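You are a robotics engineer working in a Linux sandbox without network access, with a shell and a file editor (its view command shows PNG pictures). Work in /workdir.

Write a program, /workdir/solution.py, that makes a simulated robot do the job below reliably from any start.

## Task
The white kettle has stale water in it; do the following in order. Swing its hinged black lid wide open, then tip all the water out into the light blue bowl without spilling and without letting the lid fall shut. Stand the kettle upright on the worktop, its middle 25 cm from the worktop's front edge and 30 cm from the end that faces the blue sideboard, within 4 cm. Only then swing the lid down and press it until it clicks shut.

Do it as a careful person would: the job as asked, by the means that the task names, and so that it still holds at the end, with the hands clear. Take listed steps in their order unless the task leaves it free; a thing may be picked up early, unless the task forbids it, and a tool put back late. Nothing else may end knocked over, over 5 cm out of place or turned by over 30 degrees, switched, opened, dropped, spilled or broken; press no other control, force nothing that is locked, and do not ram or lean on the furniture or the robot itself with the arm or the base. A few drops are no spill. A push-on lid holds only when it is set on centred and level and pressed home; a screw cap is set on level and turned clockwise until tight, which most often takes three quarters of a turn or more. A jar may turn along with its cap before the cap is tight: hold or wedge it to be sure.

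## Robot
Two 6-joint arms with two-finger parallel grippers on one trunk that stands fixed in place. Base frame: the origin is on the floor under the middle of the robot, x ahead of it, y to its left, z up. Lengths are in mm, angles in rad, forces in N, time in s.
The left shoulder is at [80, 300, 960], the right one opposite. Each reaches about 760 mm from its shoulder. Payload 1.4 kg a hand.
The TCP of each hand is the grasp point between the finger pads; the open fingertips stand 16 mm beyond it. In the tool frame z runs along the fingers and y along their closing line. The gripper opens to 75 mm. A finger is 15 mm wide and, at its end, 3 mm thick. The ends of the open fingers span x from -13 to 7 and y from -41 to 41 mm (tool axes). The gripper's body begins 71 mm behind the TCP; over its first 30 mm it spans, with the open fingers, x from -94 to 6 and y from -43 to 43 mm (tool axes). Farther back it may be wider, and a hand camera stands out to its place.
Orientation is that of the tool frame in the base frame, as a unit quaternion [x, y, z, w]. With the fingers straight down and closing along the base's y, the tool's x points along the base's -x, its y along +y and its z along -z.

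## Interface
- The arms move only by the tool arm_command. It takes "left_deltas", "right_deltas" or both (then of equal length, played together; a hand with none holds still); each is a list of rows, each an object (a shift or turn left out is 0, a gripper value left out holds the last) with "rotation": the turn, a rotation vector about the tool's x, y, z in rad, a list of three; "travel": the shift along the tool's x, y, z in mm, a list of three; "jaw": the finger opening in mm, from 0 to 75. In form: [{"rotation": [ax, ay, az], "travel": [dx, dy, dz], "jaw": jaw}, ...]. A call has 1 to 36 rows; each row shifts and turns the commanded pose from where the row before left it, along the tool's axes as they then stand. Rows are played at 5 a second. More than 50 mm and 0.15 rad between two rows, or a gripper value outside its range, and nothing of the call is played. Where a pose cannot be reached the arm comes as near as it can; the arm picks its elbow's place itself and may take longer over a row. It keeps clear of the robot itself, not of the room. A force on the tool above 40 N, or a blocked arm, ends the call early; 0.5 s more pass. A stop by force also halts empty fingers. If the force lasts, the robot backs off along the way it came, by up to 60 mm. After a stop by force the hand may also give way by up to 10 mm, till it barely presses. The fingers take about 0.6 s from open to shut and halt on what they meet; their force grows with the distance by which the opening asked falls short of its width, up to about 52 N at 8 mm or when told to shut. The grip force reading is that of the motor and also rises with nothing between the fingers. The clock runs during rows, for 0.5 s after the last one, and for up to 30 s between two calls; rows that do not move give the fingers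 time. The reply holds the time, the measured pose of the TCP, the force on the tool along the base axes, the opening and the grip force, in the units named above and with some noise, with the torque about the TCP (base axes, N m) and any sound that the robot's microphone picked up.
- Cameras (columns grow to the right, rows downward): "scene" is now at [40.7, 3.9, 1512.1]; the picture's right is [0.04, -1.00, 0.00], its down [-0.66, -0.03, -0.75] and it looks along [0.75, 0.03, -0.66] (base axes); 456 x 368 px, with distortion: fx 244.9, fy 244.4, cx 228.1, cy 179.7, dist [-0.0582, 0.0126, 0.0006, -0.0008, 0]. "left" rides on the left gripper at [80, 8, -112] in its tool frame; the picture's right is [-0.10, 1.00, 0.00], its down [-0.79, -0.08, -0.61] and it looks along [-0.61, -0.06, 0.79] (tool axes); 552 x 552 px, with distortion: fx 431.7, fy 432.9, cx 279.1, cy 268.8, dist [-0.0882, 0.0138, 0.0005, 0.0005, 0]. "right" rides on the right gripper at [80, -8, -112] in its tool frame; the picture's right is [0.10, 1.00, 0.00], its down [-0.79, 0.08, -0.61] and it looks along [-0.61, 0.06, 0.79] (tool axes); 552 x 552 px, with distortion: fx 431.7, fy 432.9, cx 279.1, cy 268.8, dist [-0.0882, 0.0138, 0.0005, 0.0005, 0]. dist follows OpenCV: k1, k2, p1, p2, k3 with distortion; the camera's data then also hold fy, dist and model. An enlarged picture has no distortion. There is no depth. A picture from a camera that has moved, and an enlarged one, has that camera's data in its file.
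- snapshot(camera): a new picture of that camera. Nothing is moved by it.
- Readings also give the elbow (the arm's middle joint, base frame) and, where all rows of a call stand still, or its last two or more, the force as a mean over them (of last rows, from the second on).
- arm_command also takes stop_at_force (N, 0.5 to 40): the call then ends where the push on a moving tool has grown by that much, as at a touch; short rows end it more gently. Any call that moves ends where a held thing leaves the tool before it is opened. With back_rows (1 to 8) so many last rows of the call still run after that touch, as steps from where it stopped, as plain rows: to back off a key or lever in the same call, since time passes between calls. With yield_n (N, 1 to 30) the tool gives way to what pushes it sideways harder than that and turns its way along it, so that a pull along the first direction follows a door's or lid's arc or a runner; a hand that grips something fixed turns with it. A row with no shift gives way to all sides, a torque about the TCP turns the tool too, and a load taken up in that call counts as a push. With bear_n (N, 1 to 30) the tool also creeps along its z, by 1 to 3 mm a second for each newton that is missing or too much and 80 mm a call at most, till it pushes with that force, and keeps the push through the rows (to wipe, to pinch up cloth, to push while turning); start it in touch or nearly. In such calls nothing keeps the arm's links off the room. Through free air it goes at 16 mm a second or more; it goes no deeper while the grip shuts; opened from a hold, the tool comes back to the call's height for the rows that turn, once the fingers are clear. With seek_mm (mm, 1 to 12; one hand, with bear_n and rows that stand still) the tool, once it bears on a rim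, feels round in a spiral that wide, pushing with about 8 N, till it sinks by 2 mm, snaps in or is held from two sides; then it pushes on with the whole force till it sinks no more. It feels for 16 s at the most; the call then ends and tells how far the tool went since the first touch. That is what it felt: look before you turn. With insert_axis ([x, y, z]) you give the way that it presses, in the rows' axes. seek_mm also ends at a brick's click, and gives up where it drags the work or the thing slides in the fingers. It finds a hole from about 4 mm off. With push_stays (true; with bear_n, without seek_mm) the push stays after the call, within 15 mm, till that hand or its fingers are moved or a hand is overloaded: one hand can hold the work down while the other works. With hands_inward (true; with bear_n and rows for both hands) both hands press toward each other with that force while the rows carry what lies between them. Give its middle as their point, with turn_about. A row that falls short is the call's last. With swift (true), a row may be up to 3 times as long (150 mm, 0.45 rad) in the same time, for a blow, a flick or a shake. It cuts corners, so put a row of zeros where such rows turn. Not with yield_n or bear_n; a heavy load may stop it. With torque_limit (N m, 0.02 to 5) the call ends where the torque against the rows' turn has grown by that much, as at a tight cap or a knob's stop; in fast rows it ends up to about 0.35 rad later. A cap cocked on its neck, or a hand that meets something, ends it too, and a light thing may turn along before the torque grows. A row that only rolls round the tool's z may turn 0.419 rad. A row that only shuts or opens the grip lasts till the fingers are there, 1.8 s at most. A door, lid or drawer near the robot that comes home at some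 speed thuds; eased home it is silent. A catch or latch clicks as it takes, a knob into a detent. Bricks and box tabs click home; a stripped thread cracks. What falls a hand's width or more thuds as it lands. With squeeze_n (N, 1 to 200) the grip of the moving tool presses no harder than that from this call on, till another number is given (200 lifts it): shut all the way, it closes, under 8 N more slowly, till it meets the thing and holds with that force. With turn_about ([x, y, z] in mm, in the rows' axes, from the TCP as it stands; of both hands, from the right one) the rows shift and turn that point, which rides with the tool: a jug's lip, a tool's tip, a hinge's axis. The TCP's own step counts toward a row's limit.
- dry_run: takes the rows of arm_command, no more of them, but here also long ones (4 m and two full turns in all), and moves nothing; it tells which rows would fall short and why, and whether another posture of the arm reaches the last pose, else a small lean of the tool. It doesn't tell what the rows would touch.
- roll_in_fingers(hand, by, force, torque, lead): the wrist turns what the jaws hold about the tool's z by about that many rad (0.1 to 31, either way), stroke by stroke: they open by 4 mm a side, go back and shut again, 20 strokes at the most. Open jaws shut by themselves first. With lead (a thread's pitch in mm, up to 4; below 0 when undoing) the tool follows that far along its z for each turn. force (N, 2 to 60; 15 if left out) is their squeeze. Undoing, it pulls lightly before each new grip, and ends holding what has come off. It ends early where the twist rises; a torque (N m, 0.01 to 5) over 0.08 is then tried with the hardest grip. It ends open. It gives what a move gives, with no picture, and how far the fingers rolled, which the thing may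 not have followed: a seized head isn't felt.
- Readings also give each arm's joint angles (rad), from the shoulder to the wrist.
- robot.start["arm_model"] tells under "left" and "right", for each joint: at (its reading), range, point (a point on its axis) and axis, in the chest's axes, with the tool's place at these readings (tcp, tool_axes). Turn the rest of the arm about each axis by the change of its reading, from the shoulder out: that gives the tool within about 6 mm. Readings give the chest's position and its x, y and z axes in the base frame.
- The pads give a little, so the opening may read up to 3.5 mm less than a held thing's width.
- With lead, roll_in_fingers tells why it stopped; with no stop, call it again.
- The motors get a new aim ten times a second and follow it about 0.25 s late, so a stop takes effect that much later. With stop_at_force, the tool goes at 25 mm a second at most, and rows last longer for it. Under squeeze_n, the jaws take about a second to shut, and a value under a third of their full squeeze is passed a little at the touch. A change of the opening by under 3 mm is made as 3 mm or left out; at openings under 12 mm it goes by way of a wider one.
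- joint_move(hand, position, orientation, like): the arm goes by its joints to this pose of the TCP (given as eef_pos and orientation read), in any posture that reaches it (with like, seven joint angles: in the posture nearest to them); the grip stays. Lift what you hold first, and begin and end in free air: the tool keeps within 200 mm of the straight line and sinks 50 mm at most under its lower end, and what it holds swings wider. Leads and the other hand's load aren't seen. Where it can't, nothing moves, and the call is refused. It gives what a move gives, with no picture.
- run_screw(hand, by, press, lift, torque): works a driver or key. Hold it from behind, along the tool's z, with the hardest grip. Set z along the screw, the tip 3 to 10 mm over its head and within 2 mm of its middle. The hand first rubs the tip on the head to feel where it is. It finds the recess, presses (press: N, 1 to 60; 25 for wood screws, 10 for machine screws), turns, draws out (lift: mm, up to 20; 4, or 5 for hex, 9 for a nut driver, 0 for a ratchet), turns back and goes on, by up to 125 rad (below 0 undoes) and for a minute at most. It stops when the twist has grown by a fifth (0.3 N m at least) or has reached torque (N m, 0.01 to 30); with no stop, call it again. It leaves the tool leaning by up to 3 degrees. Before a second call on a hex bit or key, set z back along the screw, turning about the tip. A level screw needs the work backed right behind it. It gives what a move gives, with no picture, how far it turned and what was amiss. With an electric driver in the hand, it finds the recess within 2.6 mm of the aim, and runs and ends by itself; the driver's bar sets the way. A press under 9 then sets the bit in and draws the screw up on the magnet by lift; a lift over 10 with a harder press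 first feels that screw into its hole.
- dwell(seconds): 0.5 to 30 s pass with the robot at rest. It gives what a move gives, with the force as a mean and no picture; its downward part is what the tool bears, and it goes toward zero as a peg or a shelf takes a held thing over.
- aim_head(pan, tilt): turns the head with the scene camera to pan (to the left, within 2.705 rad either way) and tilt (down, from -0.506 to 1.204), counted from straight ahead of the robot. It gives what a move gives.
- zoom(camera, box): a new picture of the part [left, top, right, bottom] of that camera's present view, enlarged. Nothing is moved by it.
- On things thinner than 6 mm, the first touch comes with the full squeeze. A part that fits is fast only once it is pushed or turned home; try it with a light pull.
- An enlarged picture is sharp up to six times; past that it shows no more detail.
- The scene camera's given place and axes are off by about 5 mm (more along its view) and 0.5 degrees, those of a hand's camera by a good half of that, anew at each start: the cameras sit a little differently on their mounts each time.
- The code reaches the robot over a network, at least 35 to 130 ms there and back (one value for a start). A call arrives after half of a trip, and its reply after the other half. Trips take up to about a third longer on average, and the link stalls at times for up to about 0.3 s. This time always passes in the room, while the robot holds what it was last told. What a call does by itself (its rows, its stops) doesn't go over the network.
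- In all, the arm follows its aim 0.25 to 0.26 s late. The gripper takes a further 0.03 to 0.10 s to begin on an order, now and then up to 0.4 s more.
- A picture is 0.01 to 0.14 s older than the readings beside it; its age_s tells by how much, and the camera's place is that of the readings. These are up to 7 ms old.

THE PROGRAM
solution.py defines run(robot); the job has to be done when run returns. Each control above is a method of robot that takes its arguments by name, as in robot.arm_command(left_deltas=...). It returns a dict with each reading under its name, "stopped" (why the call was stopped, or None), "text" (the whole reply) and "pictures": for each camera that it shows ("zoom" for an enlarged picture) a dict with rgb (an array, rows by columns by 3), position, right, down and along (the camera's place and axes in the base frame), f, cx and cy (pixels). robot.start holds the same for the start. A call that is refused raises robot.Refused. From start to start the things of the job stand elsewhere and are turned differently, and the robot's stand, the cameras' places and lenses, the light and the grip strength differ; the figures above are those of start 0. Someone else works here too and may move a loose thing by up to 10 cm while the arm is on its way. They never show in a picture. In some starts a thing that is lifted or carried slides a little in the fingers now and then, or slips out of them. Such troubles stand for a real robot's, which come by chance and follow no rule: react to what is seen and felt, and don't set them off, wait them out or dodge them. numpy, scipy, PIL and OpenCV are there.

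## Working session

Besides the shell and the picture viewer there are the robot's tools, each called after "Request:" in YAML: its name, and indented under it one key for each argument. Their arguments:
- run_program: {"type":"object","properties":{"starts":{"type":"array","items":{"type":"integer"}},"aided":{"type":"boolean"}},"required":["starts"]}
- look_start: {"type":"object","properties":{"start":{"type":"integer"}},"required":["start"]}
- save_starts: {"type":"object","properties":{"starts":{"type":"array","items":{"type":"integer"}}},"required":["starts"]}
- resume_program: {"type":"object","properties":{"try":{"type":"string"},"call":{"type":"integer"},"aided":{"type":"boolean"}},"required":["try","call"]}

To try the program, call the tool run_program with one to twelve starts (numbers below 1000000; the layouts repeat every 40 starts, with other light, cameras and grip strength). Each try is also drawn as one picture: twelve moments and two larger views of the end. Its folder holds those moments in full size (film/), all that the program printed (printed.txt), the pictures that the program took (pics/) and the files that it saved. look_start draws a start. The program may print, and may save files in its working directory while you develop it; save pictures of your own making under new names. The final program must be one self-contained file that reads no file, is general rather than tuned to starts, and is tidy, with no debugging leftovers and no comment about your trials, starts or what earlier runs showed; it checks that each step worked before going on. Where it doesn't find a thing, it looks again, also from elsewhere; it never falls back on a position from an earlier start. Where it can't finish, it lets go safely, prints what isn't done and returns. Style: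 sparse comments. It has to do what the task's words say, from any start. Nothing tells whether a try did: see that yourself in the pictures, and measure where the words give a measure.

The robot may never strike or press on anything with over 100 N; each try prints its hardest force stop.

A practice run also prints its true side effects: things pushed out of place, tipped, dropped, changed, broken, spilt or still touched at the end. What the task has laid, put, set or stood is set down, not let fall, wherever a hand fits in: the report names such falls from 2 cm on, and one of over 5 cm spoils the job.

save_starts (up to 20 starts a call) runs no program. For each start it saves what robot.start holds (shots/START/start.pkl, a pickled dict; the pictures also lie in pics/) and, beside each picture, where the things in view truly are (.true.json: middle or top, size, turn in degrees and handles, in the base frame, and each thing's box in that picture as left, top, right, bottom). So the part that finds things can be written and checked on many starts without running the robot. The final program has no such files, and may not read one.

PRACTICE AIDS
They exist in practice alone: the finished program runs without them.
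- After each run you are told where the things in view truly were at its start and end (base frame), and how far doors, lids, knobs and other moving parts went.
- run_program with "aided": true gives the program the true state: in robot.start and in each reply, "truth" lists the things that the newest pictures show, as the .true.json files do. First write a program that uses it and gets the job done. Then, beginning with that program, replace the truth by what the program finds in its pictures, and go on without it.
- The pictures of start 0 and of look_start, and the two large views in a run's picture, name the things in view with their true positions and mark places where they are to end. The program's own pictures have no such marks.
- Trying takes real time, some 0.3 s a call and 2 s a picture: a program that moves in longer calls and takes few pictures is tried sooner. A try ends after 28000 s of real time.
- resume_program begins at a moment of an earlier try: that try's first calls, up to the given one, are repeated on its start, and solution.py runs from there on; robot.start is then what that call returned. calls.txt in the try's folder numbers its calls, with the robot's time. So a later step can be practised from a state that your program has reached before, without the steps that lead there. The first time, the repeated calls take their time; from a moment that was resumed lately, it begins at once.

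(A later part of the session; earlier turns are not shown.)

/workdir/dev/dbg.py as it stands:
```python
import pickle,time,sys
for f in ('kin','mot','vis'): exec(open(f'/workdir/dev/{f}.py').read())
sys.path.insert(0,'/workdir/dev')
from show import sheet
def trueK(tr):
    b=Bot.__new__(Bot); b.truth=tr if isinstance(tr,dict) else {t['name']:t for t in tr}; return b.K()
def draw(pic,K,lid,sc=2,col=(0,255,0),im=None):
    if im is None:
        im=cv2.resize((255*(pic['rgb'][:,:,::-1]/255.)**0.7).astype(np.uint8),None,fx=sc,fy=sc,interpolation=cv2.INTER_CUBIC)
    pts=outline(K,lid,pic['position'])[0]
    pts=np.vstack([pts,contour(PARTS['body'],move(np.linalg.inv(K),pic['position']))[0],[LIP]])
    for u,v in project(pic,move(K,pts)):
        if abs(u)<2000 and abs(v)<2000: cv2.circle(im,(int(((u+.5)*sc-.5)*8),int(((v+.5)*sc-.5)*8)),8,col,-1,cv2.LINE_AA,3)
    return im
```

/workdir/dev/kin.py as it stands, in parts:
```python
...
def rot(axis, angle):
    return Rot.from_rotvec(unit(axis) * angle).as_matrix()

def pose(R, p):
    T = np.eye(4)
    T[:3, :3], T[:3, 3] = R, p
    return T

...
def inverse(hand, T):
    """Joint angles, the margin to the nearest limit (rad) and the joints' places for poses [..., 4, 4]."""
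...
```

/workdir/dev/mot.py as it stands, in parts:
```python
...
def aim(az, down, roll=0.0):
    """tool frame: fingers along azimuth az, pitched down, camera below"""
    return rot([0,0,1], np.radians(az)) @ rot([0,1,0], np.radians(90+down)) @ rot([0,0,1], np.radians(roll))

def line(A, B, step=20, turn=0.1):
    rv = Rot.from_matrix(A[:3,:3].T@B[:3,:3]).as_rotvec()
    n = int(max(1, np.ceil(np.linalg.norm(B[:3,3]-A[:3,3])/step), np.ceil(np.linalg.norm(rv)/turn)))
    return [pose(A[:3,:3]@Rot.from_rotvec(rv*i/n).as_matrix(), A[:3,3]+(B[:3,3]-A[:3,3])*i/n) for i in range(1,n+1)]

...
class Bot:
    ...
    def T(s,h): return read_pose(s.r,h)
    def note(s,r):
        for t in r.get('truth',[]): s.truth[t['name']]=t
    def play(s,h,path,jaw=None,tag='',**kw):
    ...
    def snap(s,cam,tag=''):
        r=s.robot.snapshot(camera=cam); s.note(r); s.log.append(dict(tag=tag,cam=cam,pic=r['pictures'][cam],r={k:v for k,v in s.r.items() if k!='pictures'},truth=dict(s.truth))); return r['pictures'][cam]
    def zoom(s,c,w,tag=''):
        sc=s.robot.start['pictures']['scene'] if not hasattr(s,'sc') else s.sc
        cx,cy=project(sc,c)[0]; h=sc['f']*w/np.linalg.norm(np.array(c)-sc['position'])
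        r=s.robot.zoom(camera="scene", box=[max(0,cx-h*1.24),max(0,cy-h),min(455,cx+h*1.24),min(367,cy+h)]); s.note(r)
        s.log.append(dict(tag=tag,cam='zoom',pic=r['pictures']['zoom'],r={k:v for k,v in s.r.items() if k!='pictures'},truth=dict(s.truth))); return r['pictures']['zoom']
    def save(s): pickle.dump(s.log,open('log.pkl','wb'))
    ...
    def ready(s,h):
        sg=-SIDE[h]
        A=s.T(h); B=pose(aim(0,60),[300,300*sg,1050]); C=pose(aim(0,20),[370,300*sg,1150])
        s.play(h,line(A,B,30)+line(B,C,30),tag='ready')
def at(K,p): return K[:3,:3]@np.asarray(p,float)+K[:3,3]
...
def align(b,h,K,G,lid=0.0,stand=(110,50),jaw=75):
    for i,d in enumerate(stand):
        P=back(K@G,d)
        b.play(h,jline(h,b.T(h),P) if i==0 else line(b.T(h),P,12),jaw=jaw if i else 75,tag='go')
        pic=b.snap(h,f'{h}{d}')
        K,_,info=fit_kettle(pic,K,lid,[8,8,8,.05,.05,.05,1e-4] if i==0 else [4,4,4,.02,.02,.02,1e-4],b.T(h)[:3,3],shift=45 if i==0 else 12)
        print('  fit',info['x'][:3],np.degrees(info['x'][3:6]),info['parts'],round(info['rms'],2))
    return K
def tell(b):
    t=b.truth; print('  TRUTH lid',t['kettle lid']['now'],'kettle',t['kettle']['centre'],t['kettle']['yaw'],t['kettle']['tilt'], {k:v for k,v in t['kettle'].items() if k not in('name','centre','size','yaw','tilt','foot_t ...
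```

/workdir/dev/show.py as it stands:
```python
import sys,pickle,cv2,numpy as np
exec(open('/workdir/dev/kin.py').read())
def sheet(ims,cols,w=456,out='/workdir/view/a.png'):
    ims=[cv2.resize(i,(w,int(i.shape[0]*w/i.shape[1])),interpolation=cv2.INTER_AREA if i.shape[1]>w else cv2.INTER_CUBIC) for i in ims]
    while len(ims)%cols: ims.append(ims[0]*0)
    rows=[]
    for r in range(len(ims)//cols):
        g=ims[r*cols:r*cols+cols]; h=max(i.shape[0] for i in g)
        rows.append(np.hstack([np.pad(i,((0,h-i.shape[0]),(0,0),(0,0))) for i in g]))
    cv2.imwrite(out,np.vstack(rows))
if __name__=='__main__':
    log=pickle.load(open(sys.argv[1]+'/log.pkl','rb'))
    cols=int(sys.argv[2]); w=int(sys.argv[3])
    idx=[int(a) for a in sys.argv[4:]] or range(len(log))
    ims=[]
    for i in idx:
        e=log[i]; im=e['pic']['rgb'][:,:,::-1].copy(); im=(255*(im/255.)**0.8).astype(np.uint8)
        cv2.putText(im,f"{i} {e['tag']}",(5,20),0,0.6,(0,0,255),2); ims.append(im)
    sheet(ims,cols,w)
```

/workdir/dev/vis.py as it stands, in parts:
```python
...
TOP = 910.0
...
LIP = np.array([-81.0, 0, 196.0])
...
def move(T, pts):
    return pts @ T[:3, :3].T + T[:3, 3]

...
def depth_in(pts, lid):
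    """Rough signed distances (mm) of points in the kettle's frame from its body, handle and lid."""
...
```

Request:
run_program:
  starts: [21]
  aided: true

```text
start 21: the program ran to its end; ended at 34 s after 30 calls; force stops 0; side effects: none; picture: runs/007_start21/film.png
truly, at the start (base frame, mm): kettle lid middle [564.0, 103.0, 1109.0], turned to -0.0 degrees (shut 0.0, open 82.0); kettle middle [554.0, 76.0, 1008.0], turned -110.0 degrees; bowl middle [534.0, -206.0, 951.0], turned 83.0 degrees; kettle switch middle [455.0, 87.0, 932.0], turned to -0.0 degrees (shut 0.0, open 14.0)
truly, at the end (base frame, mm): kettle lid middle [544.0, 52.0, 1166.0], turned to 81.9 degrees (shut 0.0, open 82.0); kettle middle [552.0, 72.0, 1008.0], turned -113.0 degrees; bowl middle [534.0, -206.0, 951.0], turned 83.0 degrees; kettle switch middle [454.0, 88.0, 932.0], turned to 0.0 degrees (shut 0.0, open 14.0)
truly, parts that move: kettle lid turns from 0 (shut) to 82 (open) degrees: -0 at the start, -0 to 82 on the way, 81.9 at the end; kettle switch turns from 0 (shut) to 14 (open) degrees: -0 at the start, -0 to -0 on the way, 0 at the end
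 t=10.2 left p=[ 566.7  121.6 1125.5] err=[-1.7 -0.9  0.2] rerr=[-0.3 -0.  -0.1] F=[-6.5, 2.5, -3.1] M=[0.01, 0.17, -0.02] w=45.1 g=0.1 
fix t=11.0 left p=[ 569.2  121.4 1128.4] err=[ 0.8 -1.1  3.1] rerr=[ 0.1 -0.5 -0.2] F=[-2.8, 0.8, -0.7] M=[-0.03, 0.08, -0.06] w=45.1 g=0.1 
fix t=11.8 left p=[ 569.5  122.2 1128.9] err=[ 1.1 -0.3  3.6] rerr=[ 0.  -0.6 -0.1] F=[3.4, -1.7, 3.1] M=[0.01, 0.15, 0.01] w=45.1 g=0.1 
shut t=13.9 left p=[ 569.3  121.9 1128.2] err=[-0.2 -0.3 -0.7] rerr=[-0.1  0.  -0.1] F=[-3.5, 1.1, 0.6] M=[-0.08, -0.11, -0.05] w=23.0 g=22.8 
  TRUTH lid 0.0 kettle [554.0, 77.0, 1008.0] -110.0 0 {}
open3 t=15.8 left p=[ 568.7  119.7 1130.4] err=[-0.1 -0.7 -1.6] rerr=[-1.   0.3 -0.1] F=[-4.5, 1.4, -2.7] M=[-0.18, -0.12, -0.01] w=23.0 g=22.7 
  TRUTH lid 1.8 kettle [554.0, 77.0, 1008.0] -110.0 0 {}
open6 t=17.7 left p=[ 568.3  118.7 1135.4] err=[ 0.   0.1 -0.3] rerr=[-0.3  0.4 -0.3] F=[-5.5, 1.8, -3.2] M=[-0.17, -0.07, 0.04] w=23.0 g=23.6 
  TRUTH lid 5.3 kettle [554.0, 77.0, 1008.0] -110.0 0 {}
open10 t=19.6 left p=[ 567.4  115.3 1141.4] err=[-0.1 -0.7  1. ] rerr=[ 0.5 -0.4 -0.1] F=[-1.0, 0.1, -0.5] M=[-0.1, 0.09, 0.0] w=23.0 g=22.5 
  TRUTH lid 10.2 kettle [555.0, 77.0, 1008.0] -110.0 0 {}
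open20 t=21.5 left p=[ 564.9  108.5 1152.5] err=[-0.   0.2  1.1] rerr=[ 0.3 -0.1 -0.2] F=[-4.7, 3.4, -3.3] M=[-0.13, -0.11, -0.12] w=23.0 g=22.8 
  TRUTH lid 19.9 kettle [555.0, 77.0, 1008.0] -110.0 0 {}
open50 t=23.6 left p=[ 553.8   77.8 1177.1] err=[-0.3  1.7  3.3] rerr=[-0.3 -0.   0.2] F=[-0.3, -0.1, 2.5] M=[-0.09, 0.19, -0.18] w=23.0 g=23.4 
  TRUTH lid 49.1 kettle [555.0, 76.0, 1008.0] -110.0 0 {}
open78 t=25.5 left p=[ 543.3   41.4 1182.9] err=[1.6 1.1 6.2] rerr=[-0.2 -0.9  0.3] F=[0.2, 0.2, 3.8] M=[0.09, 0.2, -0.07] w=23.0 g=22.3 
  TRUTH lid 77.3 kettle [557.0, 75.0, 1008.0] -109.0 0 {}
open84 t=27.4 left p=[ 540.7   33.9 1181.7] err=[1.7 1.2 6.8] rerr=[-1.4 -1.1  0. ] F=[-0.5, 1.6, 4.1] M=[-0.02, 0.26, -0.14] w=23.0 g=22.9 
  TRUTH lid 82.0 kettle [556.0, 75.0, 1008.0] -109.0 0 {}
release t=28.5 left p=[ 542.    33.4 1176. ] err=[ 1.3 -0.5 -5.7] rerr=[0.7 0.6 0.2] F=[1.1, -0.8, 2.8] M=[-0.13, -0.04, -0.04] w=39.8 g=0.0 
out t=30.1 left p=[ 447.4   45.7 1166.5] err=[  4.   -4.4 -11.5] rerr=[1.8 1.3 0.1] F=[4.5, -4.9, 1.7] M=[-0.03, -0.07, -0.03] w=39.8 g=0.2 
home t=34.0 left p=[ 367.   302.2 1146.7] err=[-3.   2.2 -3.3] rerr=[0.4 0.4 0. ] F=[0.7, -0.1, -2.5] M=[0.04, -0.08, 0.04] w=39.8 g=0.1 
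  TRUTH lid 81.9 kettle [552.0, 72.0, 1008.0] -113.0 0 {}
```

```bash
cd /workdir; head -12 runs/007_start21/printed.txt | cut -c1-250; python3 dev/show.py runs/007_start21 4 440 1 2 3 7 8 10 11 12
```

```text
ready t=3.2 left p=[ 370.3  300.6 1148.4] err=[ 0.3  0.6 -1.6] rerr=[0.  0.4 0. ] F=[0.8, -1.5, 4.2] M=[-0.03, 0.14, 0.06] w=75.0 g=0.0 
go t=5.6 left p=[ 460.4  158.9 1150. ] err=[-2.4  2.7 -2. ] rerr=[0.2 0.7 0.4] F=[-3.7, 3.3, -4.2] M=[0.05, 0.04, -0.02] w=75.0 g=0.2 
  fit [ 3.513  1.527 -8.278] [1.843 0.279 0.808] {'seam': (0, 0), 'knob': (18, 25), 'ring': (0, 0), 'handle': (16, 19), 'lid': (37, 48)} 0.82
go t=7.8 left p=[ 522.3  137.2 1134.7] err=[ 0.2 -1.4  2.4] rerr=[-0.3 -0.2 -0.2] F=[-3.2, 2.9, -3.5] M=[-0.05, 0.03, -0.05] w=45.1 g=0.0 
  fit [-0.173 -0.187  2.45 ] [ 0.022 -0.011 -0.002] {'seam': (0, 0), 'knob': (4, 15), 'ring': (0, 0), 'handle': (3, 5), 'lid': (25, 27)} 0.81
in t=10.2 left p=[ 566.7  121.6 1125.5] err=[-1.7 -0.9  0.2] rerr=[-0.3 -0.  -0.1] F=[-6.5, 2.5, -3.1] M=[0.01, 0.17, -0.02] w=45.1 g=0.1 
fix t=11.0 left p=[ 569.2  121.4 1128.4] err=[ 0.8 -1.1  3.1] rerr=[ 0.1 -0.5 -0.2] F=[-2.8, 0.8, -0.7] M=[-0.03, 0.08, -0.06] w=45.1 g=0.1 
fix t=11.8 left p=[ 569.5  122.2 1128.9] err=[ 1.1 -0.3  3.6] rerr=[ 0.  -0.6 -0.1] F=[3.4, -1.7, 3.1] M=[0.01, 0.15, 0.01] w=45.1 g=0.1 
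shut t=13.9 left p=[ 569.3  121.9 1128.2] err=[-0.2 -0.3 -0.7] rerr=[-0.1  0.  -0.1] F=[-3.5, 1.1, 0.6] M=[-0.08, -0.11, -0.05] w=23.0 g=22.8 
  TRUTH lid 0.0 kettle [554.0, 77.0, 1008.0] -110.0 0 {}
open3 t=15.8 left p=[ 568.7  119.7 1130.4] err=[-0.1 -0.7 -1.6] rerr=[-1.   0.3 -0.1] F=[-4.5, 1.4, -2.7] M=[-0.18, -0.12, -0.01] w=23.0 g=22.7 
  TRUTH lid 1.8 kettle [554.0, 77.0, 1008.0] -110.0 0 {}
```

View /workdir/view/a.png

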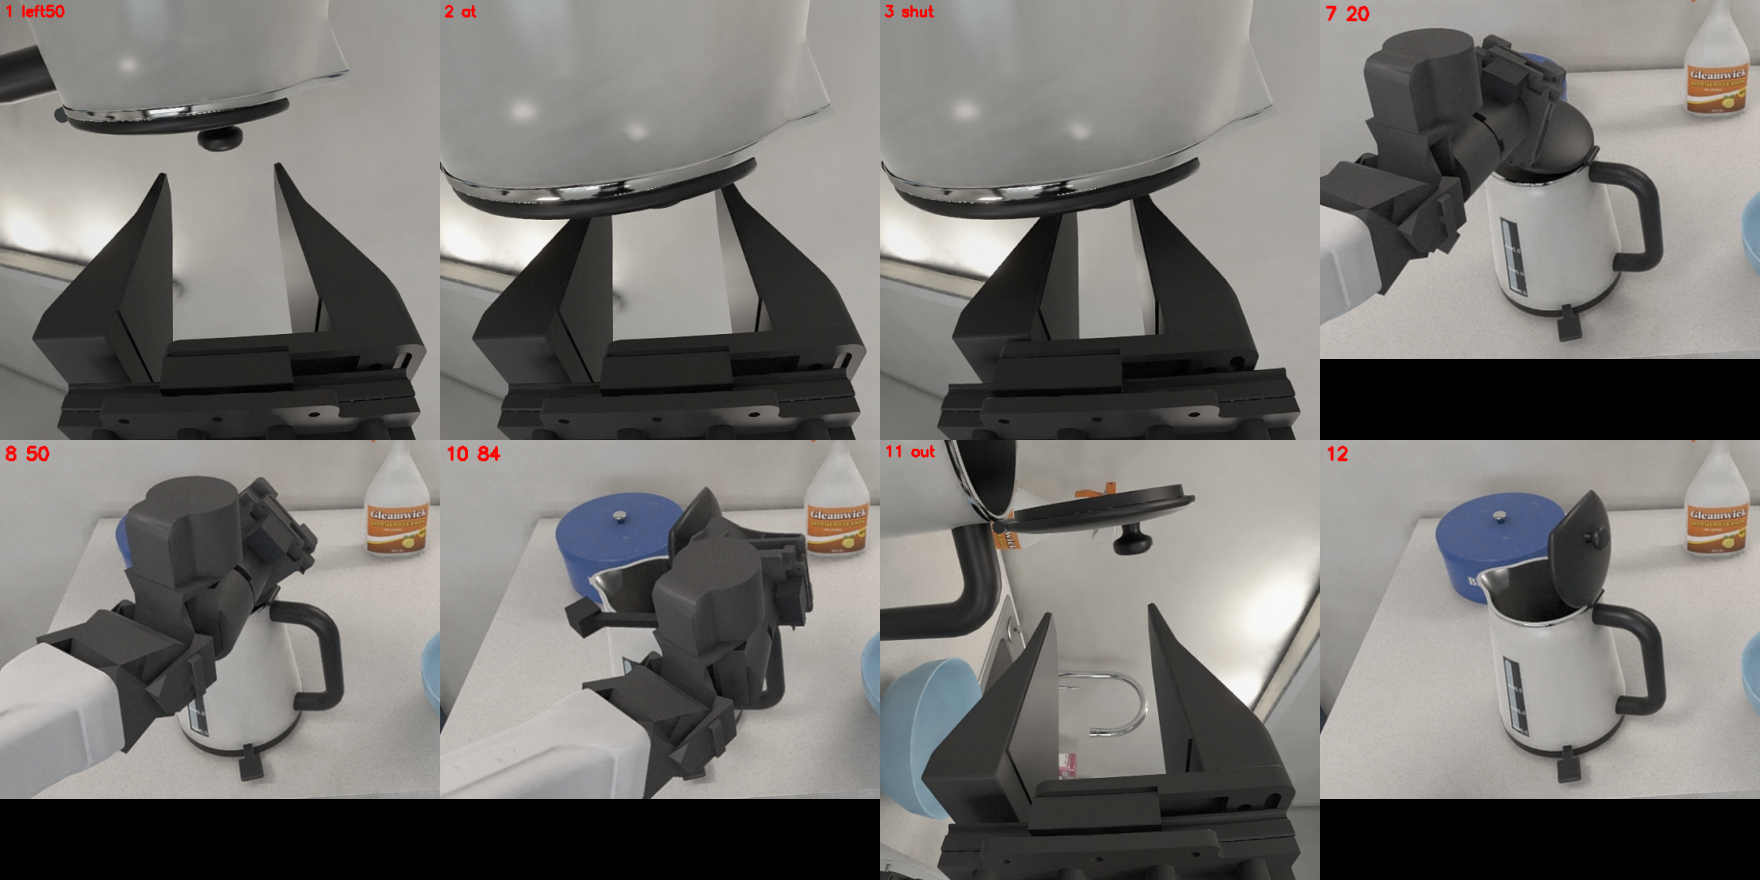

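```bash
cd /workdir
cat > dev/exp5.py <<'EOF'
def pour_pose(bowl,d_az,gamma,th,short=25,clear=22):
    d=np.array([np.cos(np.radians(d_az)),np.sin(np.radians(d_az)),0])
    R=rot(np.cross([0,0,1],d),np.radians(th))@rot([0,0,1],np.radians(d_az-gamma-180))
    a=np.linspace(0,2*np.pi,40); ring=np.c_[np.cos(a),np.sin(a),0*a]
    rim=np.r_[bowl[:2],992]+90*ring; foot=ring*80
    for z in np.arange(992+clear,1300,3.):
        K=pose(R,np.r_[bowl[:2],z]-d*short-R@LIP)
        if depth_in(move(np.linalg.inv(K),rim),0)[0].min()>clear and move(K,foot)[:,2].min()>TOP+clear: return K
def run(robot):
    b=Bot(robot); b.sc=robot.snapshot(camera='scene')['pictures']['scene']; b.note(robot.snapshot(camera='scene')); K=b.K()
    h='right'; b.ready(h)
    R=aim(90+30,12); G=pose(R,np.array([121.5,0,140])+R@[0,0,4])
    lid=np.radians(82)
    K=align(b,h,K,G,lid,jaw=55)
    b.play(h,line(b.T(h),K@G,8),tag='in')
    b.snap(h,'at')
    b.play(h,[b.T(h)],jaw=0,tag='shut',squeeze_n=200)
    b.snap(h,'shut'); tell(b)
    T0=b.T(h); G=np.linalg.inv(K)@T0
    U=T0.copy(); U[2,3]+=50
    b.play(h,line(T0,U,8),tag='lift'); b.snap(h,'lift'); b.zoom(at(K,[0,0,160]),220,'lift'); tell(b)
    U[2,3]+=70
    b.play(h,line(b.T(h),U,12),tag='lift2')
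    bowl=np.array(b.truth['bowl']['centre'])
    P=pour_pose(bowl,100,25,30); P[2,3]+=15
    b.play(h,line(b.T(h),P@G,15,0.05),tag='carry'); b.zoom(bowl+[0,0,100],260,'carry'); tell(b)
    for t0,t1 in ((30,55),(55,65),(65,75),(75,85),(85,95),(95,105),(105,112)):
        path=[pour_pose(bowl,100,25,t)@G for t in np.linspace(t0,t1,9)[1:]]
        print(inverse(h,path[-1])[:2])
        b.play(h,path,tag=f'tilt{t1}'); b.zoom(bowl+[0,0,100],260,f'{t1}'); tell(b)
    print(b.truth)
    b.save()
EOF
cat dev/kin.py dev/mot.py dev/vis.py dev/exp5.py > solution.py
```

```text
(no output)
```

Request:
resume_program:
  try: "runs/007_start21"
  call: 29
  aided: true

```text
start 21: the program crashed; ended at 58 s after 18 calls; force stops 0; side effects: bowl was pushed out of place; kettle is still touched; picture: runs/008_start21/film.png
truly, at the start (base frame, mm): kettle lid middle [564.0, 103.0, 1109.0], turned to -0.0 degrees (shut 0.0, open 82.0); kettle middle [554.0, 76.0, 1008.0], turned -110.0 degrees; bowl middle [534.0, -206.0, 951.0], turned 83.0 degrees; kettle switch middle [455.0, 87.0, 932.0], turned to -0.0 degrees (shut 0.0, open 14.0)
truly, at the end (base frame, mm): kettle lid middle [504.0, -356.0, 1223.0], turned to 81.6 degrees (shut 0.0, open 82.0); kettle middle [483.0, -365.0, 1065.0], turned -108.0 degrees; bowl middle [635.0, -362.0, 955.0], turned 180.0 degrees; left sink counter worktop top [738.0, 23.0, 910.0], turned -90.0 degrees; kettle switch middle [372.0, -370.0, 1007.0], turned to -0.0 degrees (shut 0.0, open 14.0)
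truly, parts that move: kettle lid turns from 0 (shut) to 82 (open) degrees: -0 at the start, -0 to 82 on the way, 81.6 at the end; kettle switch turns from 0 (shut) to 14 (open) degrees: -0 at the start, -0 to -0 on the way, -0 at the end; spray bottle trigger turns from 0 (shut) to 20 (open) degrees: -0 at the start, -0 to -0 on the way, -0 at the end
r=[-0.4  0.   0.3] rerr=[ 0.1  0.4 -0.1] F=[0.3, -0.3, 0.8] M=[0.05, 0.06, 0.0] w=75.0 g=0.1 
go t=41.2 right p=[ 412.3  -27.5 1075.5] err=[-0.1 -0.6  3.5] rerr=[-0.2 -0.3  0.4] F=[-0.6, -1.6, 1.6] M=[-0.12, 0.05, 0.06] w=75.0 g=0.0 
  fit [  2.398   0.079 -12.062] [-0.274  2.598 -0.863] {'ring': (0, 0), 'handle': (48, 55), 'seam': (0, 0), 'knob': (7, 10), 'lid': (33, 71)} 0.9
go t=43.4 right p=[ 469.7  -22.1 1039.7] err=[-2.7 -1.5 -5.1] rerr=[-0.3 -0.2 -0.4] F=[-4.6, -4.4, -1.3] M=[-0.03, -0.01, -0.05] w=54.9 g=0.1 
  fit [ 0.218 -1.778 -0.026] [ 0.355 -0.147 -0.208] {'ring': (0, 0), 'handle': (40, 61), 'seam': (0, 0), 'knob': (9, 14), 'lid': (20, 56)} 0.96
in t=45.8 right p=[ 521.1  -16.2 1032.4] err=[0.3 1.2 0. ] rerr=[ 0.1  0.4 -0. ] F=[-4.4, -3.9, -2.0] M=[-0.04, 0.03, -0.06] w=54.9 g=0.0 
shut t=46.9 right p=[ 521.8  -18.3 1033.7] err=[ 0.7 -2.1  1.3] rerr=[-1.4 -0.4  0. ] F=[-2.0, -1.4, 1.1] M=[-0.4, -0.05, -0.04] w=23.0 g=57.9 
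  TRUTH lid 82.0 kettle [553.0, 70.0, 1009.0] -114.0 1 {}
lift t=49.0 right p=[ 516.5  -20.2 1041.1] err=[ -5.3  -1.9 -42.6] rerr=[-3.   5.5  0.6] F=[-6.2, -4.1, -8.9] M=[0.03, -0.4, -0.09] w=22.7 g=57.7 
  TRUTH lid 81.8 kettle [547.0, 69.0, 1010.0] -113.0 1 {}
lift2 t=51.8 right p=[ 502.2  -35.4 1082.6] err=[-19.6 -17.1 -71.1] rerr=[-11.7  11.3   1.9] F=[-3.9, -3.5, -14.2] M=[-0.73, 0.39, 0.07] w=23.0 g=58.3 
carry t=58.0 right p=[ 467.  -441.6 1112. ] err=[-24.4 -12.6 -99. ] rerr=[20.  -2.1 -7. ] F=[-1.5, 1.4, -8.2] M=[-0.79, 0.44, -0.03] w=23.0 g=58.2 
  TRUTH lid 81.6 kettle [483.0, -366.0, 1065.0] -108.0 15 {}
(array([-0.235, -0.271,  1.954,  0.082,  1.296, -1.058]), np.float64(1.001264721585849))
Traceback (most recent call last):
  File "solution.py", line 362, in run
    b.play(h,path,tag=f'tilt{t1}'); b.zoom(bowl+[0,0,100],260,f'{t1}'); tell(b)
    ~~~~~~^^^^^^^^^^^^^^^^^^^^^^^^
  File "solution.py", line 111, in play
    s.r=s.robot.arm_command(**{h+'_deltas':rows[i:i+36]},**kw); s.note(s.r)
        ~~~~~~~~~~~~~~~~~~~^^^^^^^^^^^^^^^^^^^^^^^^^^^^^^^^^^^
Refused: row 1 steps farther than a row can; nothing moved
```

```bash
cd /workdir; cat runs/008_start21/calls.txt | tail -22 | tr '\n' ';'; ls runs/008_start21/pics runs/008_start21/film | tr '\n' ' '; python3 - <<'EOF'
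import sys,glob,cv2
sys.path.insert(0,'dev')
from show import sheet
f=sorted(glob.glob('runs/008_start21/pics/*.png'))[-6:]
sheet([cv2.imread(x) for x in f],3,500)
EOF
```

```text
25 27.5 s zoom;26 28.5 s arm_command;27 30.1 s arm_command;28 30.2 s snapshot;29 34.0 s arm_command;30 34.1 s snapshot;31 34.2 s snapshot;32 37.4 s arm_command;33 41.2 s arm_command;34 41.3 s snapshot;35 43.4 s arm_command;36 43.5 s snapshot;37 45.8 s arm_command;38 45.9 s snapshot;39 46.9 s arm_command;40 47.0 s snapshot;41 49.0 s arm_command;42 49.1 s snapshot;43 49.2 s zoom;44 51.8 s arm_command;45 58.0 s arm_command;46 58.1 s zoom;runs/008_start21/film: 00_0s.png 01_6s.png 02_11s.png 03_18s.png 04_24s.png 05_30s.png 06_34s.png 07_34s.png 08_41s.png 09_47s.png 10_58s.png 11_58s.png  runs/008_start21/pics: 036_scene.json 036_scene.png 037_scene.json 037_scene.png 041_right.json 041_right.png 043_right.json 043_right.png 045_right.json 045_right.png 048_right.json 048_right.png 050_right.json 050_right.png 051_zoom.json 051_zoom.png 055_zoom.json 055_zoom.png 
```

View /workdir/view/a.png

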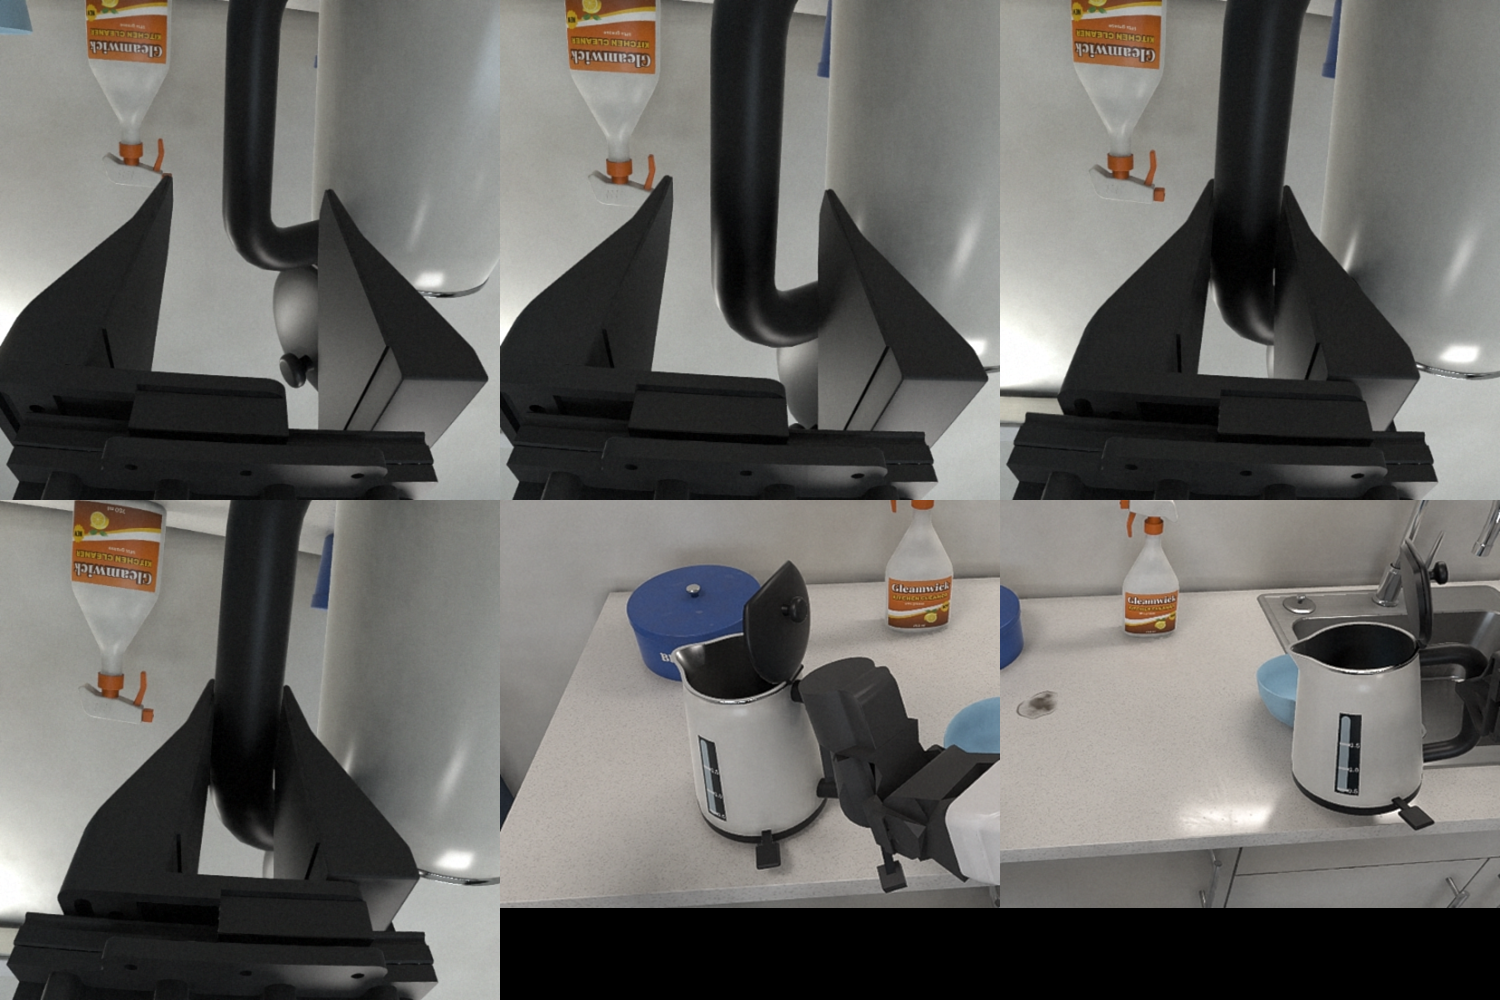

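```bash
cd /workdir; cat > dev/exp6.py <<'EOF'
def run(robot):
    b=Bot(robot); h='right'
    b.r=robot.dwell(seconds=0.5)
    C=b.T(h); q0=np.delete(b.r[h+'_joint angles'],2)
    def step(G,n,tag):
        nonlocal C
        rows=[];P=C
        for Q in line(C,G,step=max(1e-3,np.linalg.norm(G[:3,3]-C[:3,3]))/n+1e-6,turn=0.05) if tag!='still' else [C]*n:
            D=np.linalg.inv(P)@Q;P=Q
            rows.append({"travel":D[:3,3].tolist(),"rotation":Rot.from_matrix(D[:3,:3]).as_rotvec().tolist()})
        C=G
        b.r=robot.arm_command(right_deltas=rows); M=b.T(h)
        q=np.delete(b.r[h+'_joint angles'],2)
        print(tag,b.r['clock'],'C',C[:3,3].round(0),'M-C',(M[:3,3]-C[:3,3]).round(1),'dq',(q-inverse(h,C)[0]).round(3),'F',b.r[h+'_force'],b.r[h+'_moment'],b.r['stopped'] or '')
    def up(d):
        G=C.copy(); G[2,3]+=d; return G
    for i in range(7): step(up(25),3,'up')
    for i in range(3): step(C,5,'still')
    b.sc=robot.snapshot(camera='scene')['pictures']['scene']; b.zoom(C[:3,3],250); tell(b)
    for i in range(2): step(up(25),3,'up')
    step(C,30,'still')
    b.zoom(C[:3,3],250); tell(b)
    for i in range(3): step(up(-15),3,'down')
    b.save()
EOF
cat dev/kin.py dev/mot.py dev/vis.py dev/exp6.py > solution.py
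```

```text
(no output)
```

Request:
resume_program:
  try: "runs/008_start21"
  call: 40
  aided: true

```text
start 21: the program ran to its end; ended at 75 s after 20 calls; force stops 0; side effects: kettle is still touched; picture: runs/009_start21/film.png
truly, at the start (base frame, mm): kettle lid middle [564.0, 103.0, 1109.0], turned to -0.0 degrees (shut 0.0, open 82.0); kettle middle [554.0, 76.0, 1008.0], turned -110.0 degrees; bowl middle [534.0, -206.0, 951.0], turned 83.0 degrees; kettle switch middle [455.0, 87.0, 932.0], turned to -0.0 degrees (shut 0.0, open 14.0)
truly, at the end (base frame, mm): kettle lid middle [548.0, 99.0, 1123.0], turned to -0.0 degrees (shut 0.0, open 82.0); kettle middle [516.0, 49.0, 1037.0], turned -107.0 degrees; bowl middle [534.0, -206.0, 951.0], turned 83.0 degrees; kettle switch middle [402.0, 40.0, 987.0], turned to -0.0 degrees (shut 0.0, open 14.0); spray bottle trigger middle [908.0, -94.0, 1135.0], turned to -0.0 degrees (shut 0.0, open 20.0); spray bottle middle [908.0, -130.0, 1045.0], turned -90.0 degrees
truly, parts that move: kettle lid turns from 0 (shut) to 82 (open) degrees: -0 at the start, -0 to 82 on the way, -0 at the end; kettle switch turns from 0 (shut) to 14 (open) degrees: -0 at the start, -0 to -0 on the way, -0 at the end; spray bottle trigger turns from 0 (shut) to 20 (open) degrees: -0 at the start, -0 to -0 on the way, -0 at the end
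  -0.4 -22.9] dq [-0.001  0.022  0.027  0.    -0.014 -0.005] F [-2.3, -1.6, -5.5] [-0.29, -0.42, -0.01] 
up 50.5 C [ 522.  -18. 1084.] M-C [ -5.2  -2.  -42.3] dq [-0.003  0.033  0.039  0.042 -0.021  0.016] F [-2.1, -1.9, -7.5] [-0.03, -0.34, -0.1] 
up 51.7 C [ 522.  -18. 1109.] M-C [ -8.4  -4.6 -57.2] dq [-0.005  0.038  0.055  0.071 -0.024  0.016] F [-2.0, -3.5, -8.9] [-0.09, -0.21, -0.13] 
up 52.9 C [ 522.  -18. 1134.] M-C [-13.6  -9.4 -69.4] dq [-0.005  0.035  0.063  0.126 -0.031  0.002] F [-6.8, -5.9, -13.0] [-0.32, -0.04, -0.11] 
up 54.1 C [ 522.  -18. 1159.] M-C [-15.4 -11.8 -83.4] dq [-0.006  0.044  0.074  0.159 -0.035 -0.012] F [-7.0, -5.4, -14.2] [-0.43, 0.07, -0.06] 
up 55.3 C [ 522.  -18. 1184.] M-C [-18.5 -15.  -96.7] dq [-0.008  0.048  0.09   0.195 -0.042 -0.028] F [-7.7, -7.7, -16.0] [-0.67, 0.2, -0.07] 
up 56.5 C [ 522.  -18. 1209.] M-C [-16.4 -14.1 -95.3] dq [-0.012  0.039  0.1    0.194 -0.047 -0.033] F [-8.0, -6.5, -18.1] [-0.69, 0.14, -0.05] 
still 58.1 C [ 522.  -18. 1209.] M-C [-16.3 -14.1 -95.1] dq [-0.012  0.039  0.1    0.194 -0.047 -0.033] F [-6.3, -4.8, -14.8] [-0.72, 0.17, -0.02] 
still 59.8 C [ 522.  -18. 1209.] M-C [-16.3 -14.1 -95. ] dq [-0.012  0.039  0.1    0.194 -0.047 -0.033] F [-5.0, -4.8, -14.2] [-0.67, 0.17, -0.04] 
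still 61.4 C [ 522.  -18. 1209.] M-C [-16.2 -14.1 -95. ] dq [-0.012  0.039  0.098  0.194 -0.047 -0.033] F [-5.3, -5.0, -14.3] [-0.72, 0.19, -0.05] 
  TRUTH lid 81.5 kettle [525.0, 50.0, 1059.0] -111.0 17 {}
up 62.8 C [ 522.  -18. 1234.] M-C [-12.8 -11.7 -94. ] dq [-0.012  0.035  0.111  0.186 -0.047 -0.035] F [-9.6, -7.6, -20.6] [-0.67, 0.15, -0.02] 
up 64.0 C [ 522.  -18. 1259.] M-C [ -8.9  -9.1 -90.3] dq [-0.013  0.007  0.16   0.166 -0.049 -0.035] F [-7.2, -5.4, -15.4] [-0.69, 0.2, 0.02] 
still 70.6 C [ 522.  -18. 1259.] M-C [ -8.9  -9.  -86.7] dq [-0.013  0.007  0.147  0.168 -0.049 -0.035] F [-0.1, 1.6, -6.8] [-0.72, 0.26, -0.05] 
  TRUTH lid 81.5 kettle [533.0, 56.0, 1118.0] -111.0 17 {}
down 72.4 C [ 522.  -18. 1244.] M-C [ -18.2  -14.2 -139.9] dq [-0.01   0.117  0.075  0.32  -0.057 -0.054] F [-0.7, -1.3, -2.4] [-0.17, 0.22, 0.17] stopped in row 3 (right hand): the arm was blocked; the commanded pose is now the measured one
down 73.6 C [ 522.  -18. 1229.] M-C [ -15.2  -11.3 -132. ] dq [-0.01   0.111  0.072  0.278 -0.057 -0.045] F [5.0, 5.5, 4.2] [0.04, 0.06, 0.21] 
down 74.8 C [ 522.  -18. 1214.] M-C [ -19.4  -14.6 -121.4] dq [-0.01   0.088  0.074  0.273 -0.057 -0.042] F [3.0, 3.6, 4.1] [0.14, 0.09, 0.21]
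```

```bash
cd /workdir
cat > dev/exp7.py <<'EOF'
def run(robot):
    b=Bot(robot); h='right'
    b.r=robot.dwell(seconds=0.5)
    C=b.T(h); C0=C.copy()
    def step(G,n,tag,**kw):
        nonlocal C
        rows=[];P=C
        rv=Rot.from_matrix(C[:3,:3].T@G[:3,:3]).as_rotvec()
        for i in range(1,n+1):
            Q=pose(C[:3,:3]@Rot.from_rotvec(rv*i/n).as_matrix(),C[:3,3]+(G[:3,3]-C[:3,3])*i/n)
            D=np.linalg.inv(P)@Q;P=Q
            rows.append({"travel":D[:3,3].tolist(),"rotation":Rot.from_matrix(D[:3,:3]).as_rotvec().tolist()})
        C=G; M0=b.T(h); t0=b.r['clock']
        b.r=robot.arm_command(right_deltas=rows,**kw); M=b.T(h)
        q=np.delete(b.r[h+'_joint angles'],2)
        print(tag,n,'dt',round(b.r['clock']-t0,1),'moved',(M[:3,3]-M0[:3,3]).round(1),'M-C',(M[:3,3]-C[:3,3]).round(0),'dq',(q-inverse(h,C)[0]).round(3),'Fz',b.r[h+'_force'][2],(b.r['stopped'] or '')[:60])
        if b.r['stopped']: 
            C=HI; b.r=robot.joint_move(hand=h,position=HI[:3,3].tolist(),orientation=Rot.from_matrix(HI[:3,:3]).as_quat().tolist())
            print('  jm',b.r['clock'],(b.T(h)[:3,3]-C[:3,3]).round(0),b.r['stopped'])
    def sh(d):
        G=C.copy(); G[:3,3]+=d; return G
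    HI=pose(rot([-0.5,0.87,0],-0.3)@C0[:3,:3],C0[:3,3]+[0,-30,300])
    step(HI,15,'lift')
    step(sh([0,0,-15]),3,'down15')
    step(sh([0,0,15]),3,'up15')
    step(sh([0,0,-10]),10,'down10')
    step(sh([0,0,10]),10,'up10')
    step(sh([0,0,-40]),4,'down40')
    step(sh([0,0,40]),4,'up40')
    step(sh([0,-40,0]),20,'side40')
    step(sh([0,40,0]),20,'side40')
    step(sh([0,0,-40]),20,'down40')
    step(sh([0,0,40]),20,'up40')
    step(sh([0,0,-15]),1,'down15')
    step(sh([0,0,15]),1,'up15')
    step(sh([0,0,-15]),2,'down15')
    step(sh([0,0,15]),2,'up15')
    step(C@pose(rot([0,0,1],-0.2),[0,0,0]),20,'roll')
    step(C@pose(rot([0,0,1],0.2),[0,0,0]),20,'roll')
    step(sh([20,0,0]),20,'fwd')
    step(sh([-20,0,0]),20,'back')
    b.sc=robot.snapshot(camera='scene')['pictures']['scene']; b.zoom(C[:3,3],250); tell(b)
EOF
cat dev/kin.py dev/mot.py dev/vis.py dev/exp7.py > solution.py
```

```text
(no output)
```

Request:
resume_program:
  try: "runs/008_start21"
  call: 40
  aided: true

```text
start 21: the program ran to its end; ended at 114 s after 31 calls; force stops 1, the hardest at 40 N; side effects: kettle is still touched; picture: runs/010_start21/film.png
truly, at the start (base frame, mm): kettle lid middle [564.0, 103.0, 1109.0], turned to -0.0 degrees (shut 0.0, open 82.0); kettle middle [554.0, 76.0, 1008.0], turned -110.0 degrees; bowl middle [534.0, -206.0, 951.0], turned 83.0 degrees; kettle switch middle [455.0, 87.0, 932.0], turned to -0.0 degrees (shut 0.0, open 14.0)
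truly, at the end (base frame, mm): kettle lid middle [573.0, 84.0, 1249.0], turned to -0.0 degrees (shut 0.0, open 82.0); kettle middle [545.0, 41.0, 1158.0], turned -108.0 degrees; bowl middle [534.0, -206.0, 951.0], turned 83.0 degrees; kettle switch middle [433.0, 37.0, 1102.0], turned to 0.0 degrees (shut 0.0, open 14.0); spray bottle trigger middle [908.0, -94.0, 1135.0], turned to -0.0 degrees (shut 0.0, open 20.0); spray bottle middle [908.0, -130.0, 1045.0], turned -90.0 degrees
truly, parts that move: kettle lid turns from 0 (shut) to 82 (open) degrees: -0 at the start, -0 to 82 on the way, -0 at the end; kettle switch turns from 0 (shut) to 14 (open) degrees: -0 at the start, -0 to 0.1 on the way, 0 at the end; spray bottle trigger turns from 0 (shut) to 20 (open) degrees: -0 at the start, -0 to -0 on the way, -0 at the end
4.    2. -112.] dq [-0.     0.058  0.074  0.255 -0.015 -0.065] Fz -16.7 
down40 4 dt 1.9 moved [ -20.8  -16.3 -118.7] M-C [ -17.  -14. -190.] dq [ 0.002  0.135  0.078  0.485 -0.017 -0.115] Fz -8.6 stopped in row 4 (right hand): the arm was blocked; the comm
  jm 65.2 [   9.    7. -108.] None
up40 4 dt 1.3 moved [-5.  -5.9 29.6] M-C [   4.    2. -118.] dq [-0.002  0.039  0.12   0.201 -0.014 -0.068] Fz -10.3 
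side40 20 dt 5.1 moved [ -13.9  -48.5 -103.7] M-C [ -10.   -7. -222.] dq [ 0.006 -0.026  0.49   0.288 -0.009 -0.137] Fz -8.1 stopped in row 20 (right hand): the arm was blocked; the com
  jm 72.5 [  14.   13. -121.] None
side40 20 dt 4.6 moved [-10.2  31.1  10. ] M-C [   4.    4. -111.] dq [-0.003  0.047  0.101  0.24  -0.026 -0.068] Fz -21.0 
down40 20 dt 5.1 moved [ -14.9  -14.1 -111.8] M-C [ -11.  -10. -183.] dq [-0.003  0.134  0.071  0.451 -0.033 -0.113] Fz -6.8 stopped in row 20 (right hand): the arm was blocked; the com
  jm 83.2 [  13.   11. -118.] None
up40 20 dt 3.2 moved [-7.1 -6.6 31.8] M-C [   6.    4. -126.] dq [ 0.002  0.06   0.104  0.22  -0.014 -0.068] Fz -11.6 
down15 1 dt 0.9 moved [  0.5   1.1 -24. ] M-C [   6.    5. -135.] dq [ 0.004 -0.101  0.467  0.039 -0.012 -0.07 ] Fz 3.2 
up15 1 dt 1.0 moved [-16.8 -12.2 -84.7] M-C [ -11.   -7. -235.] dq [ 0.005  0.052  0.362  0.363 -0.024 -0.131] Fz -9.1 stopped in row 1 (right hand): the force on the tool passed 
  jm 89.3 [   9.    9. -109.] None
down15 2 dt 1.5 moved [ -22.3  -19.  -108.7] M-C [ -13.  -10. -202.] dq [ 0.004  0.162  0.065  0.512 -0.026 -0.124] Fz -8.3 stopped in row 2 (right hand): the arm was blocked; the comm
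  jm 91.7 [  12.   11. -120.] None
up15 2 dt 1.0 moved [-9.5 -8.7 31.6] M-C [   3.    3. -103.] dq [-0.     0.059  0.051  0.262 -0.017 -0.067] Fz -15.4 
roll 20 dt 5.1 moved [ -7.7  -5.5 -83.6] M-C [  -5.   -3. -187.] dq [-0.002  0.127  0.098  0.473 -0.037 -0.09 ] Fz -7.1 stopped in row 20 (right hand): the arm was blocked; the com
  jm 98.8 [   8.   10. -110.] None
roll 20 dt 5.1 moved [-23.2 -22.6 -97.2] M-C [ -16.  -13. -207.] dq [ 0.006  0.143  0.096  0.505 -0.02  -0.18 ] Fz -6.3 stopped in row 20 (right hand): the arm was blocked; the com
  jm 104.8 [  14.   10. -124.] None
fwd 20 dt 4.6 moved [ 9.3 -6.8  9.3] M-C [   4.    3. -114.] dq [ 0.003  0.068  0.056  0.267 -0.009 -0.064] Fz -22.3 
back 20 dt 4.8 moved [-15.1   2.1 -11. ] M-C [   8.    5. -125.] dq [-0.003  0.091  0.057  0.271 -0.021 -0.063] Fz 2.7 
  TRUTH lid -0.0 kettle [545.0, 41.0, 1158.0] -108.0 15 {}
```

```bash
cd /workdir; head -5 runs/010_start21/printed.txt | cut -c1-220; python3 - <<'EOF'
s=open('dev/exp7.py').read()
i=s.index("    HI=pose"); j=s.index("    b.sc=")
s=s[:i]+"""    HI=pose(rot([-0.5,0.87,0],-0.3)@C0[:3,:3],C0[:3,3]+[-60,-60,270])
    print(inverse(h,HI)[:2])
    step(HI,15,'lift')
    for z in (1,2):
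        step(sh([0,0,-15]),3,'down15',z)
        step(sh([0,0,-40]),20,'down40',z)
        step(sh([0,0,55]),20,'up55',z)
        step(sh([0,-40,0]),20,'side40',z)
        step(C@pose(rot([0,0,1],-0.2),[0,0,0]),20,'roll',z)
        step(C@pose(rot([0,0,1],0.2),[0,0,0]),20,'roll',z)
        step(sh([0,40,0]),20,'side40',z)
"""+s[j:]
s=s.replace("def step(G,n,tag,**kw)","def step(G,n,tag,z=0,**kw)").replace("        C=G; M0","        rows+=[{'travel':[0,0,0]}]*z\n        C=G; M0").replace("print(tag,n,","print(tag,n,z,")
open('dev/exp7.py','w').write(s)
EOF
cat dev/kin.py dev/mot.py dev/vis.py dev/exp7.py > solution.py
```

```text
lift 15 dt 3.6 moved [  4.1 -35.1 186.8] M-C [   4.   -5. -113.] dq [-0.019  0.033  0.112  0.236 -0.035 -0.039] Fz -21.6 
down15 3 dt 1.7 moved [ -18.4  -12.  -104.6] M-C [ -14.  -17. -203.] dq [-0.015  0.135  0.102  0.5   -0.045 -0.1  ] Fz -3.3 stopped in row 3 (right hand): the arm was blocked; the comm
  jm 54.4 [  10.    8. -109.] None
up15 3 dt 1.3 moved [-5.5 -4.9 15.9] M-C [   5.    3. -108.] dq [-0.002  0.045  0.096  0.234 -0.021 -0.068] Fz -23.3 
down10 10 dt 3.1 moved [ -15.2  -10.7 -111.9] M-C [ -10.   -8. -210.] dq [-0.     0.149  0.111  0.495 -0.035 -0.129] Fz -8.0 stopped in row 10 (right hand): the arm was blocked; the com
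```

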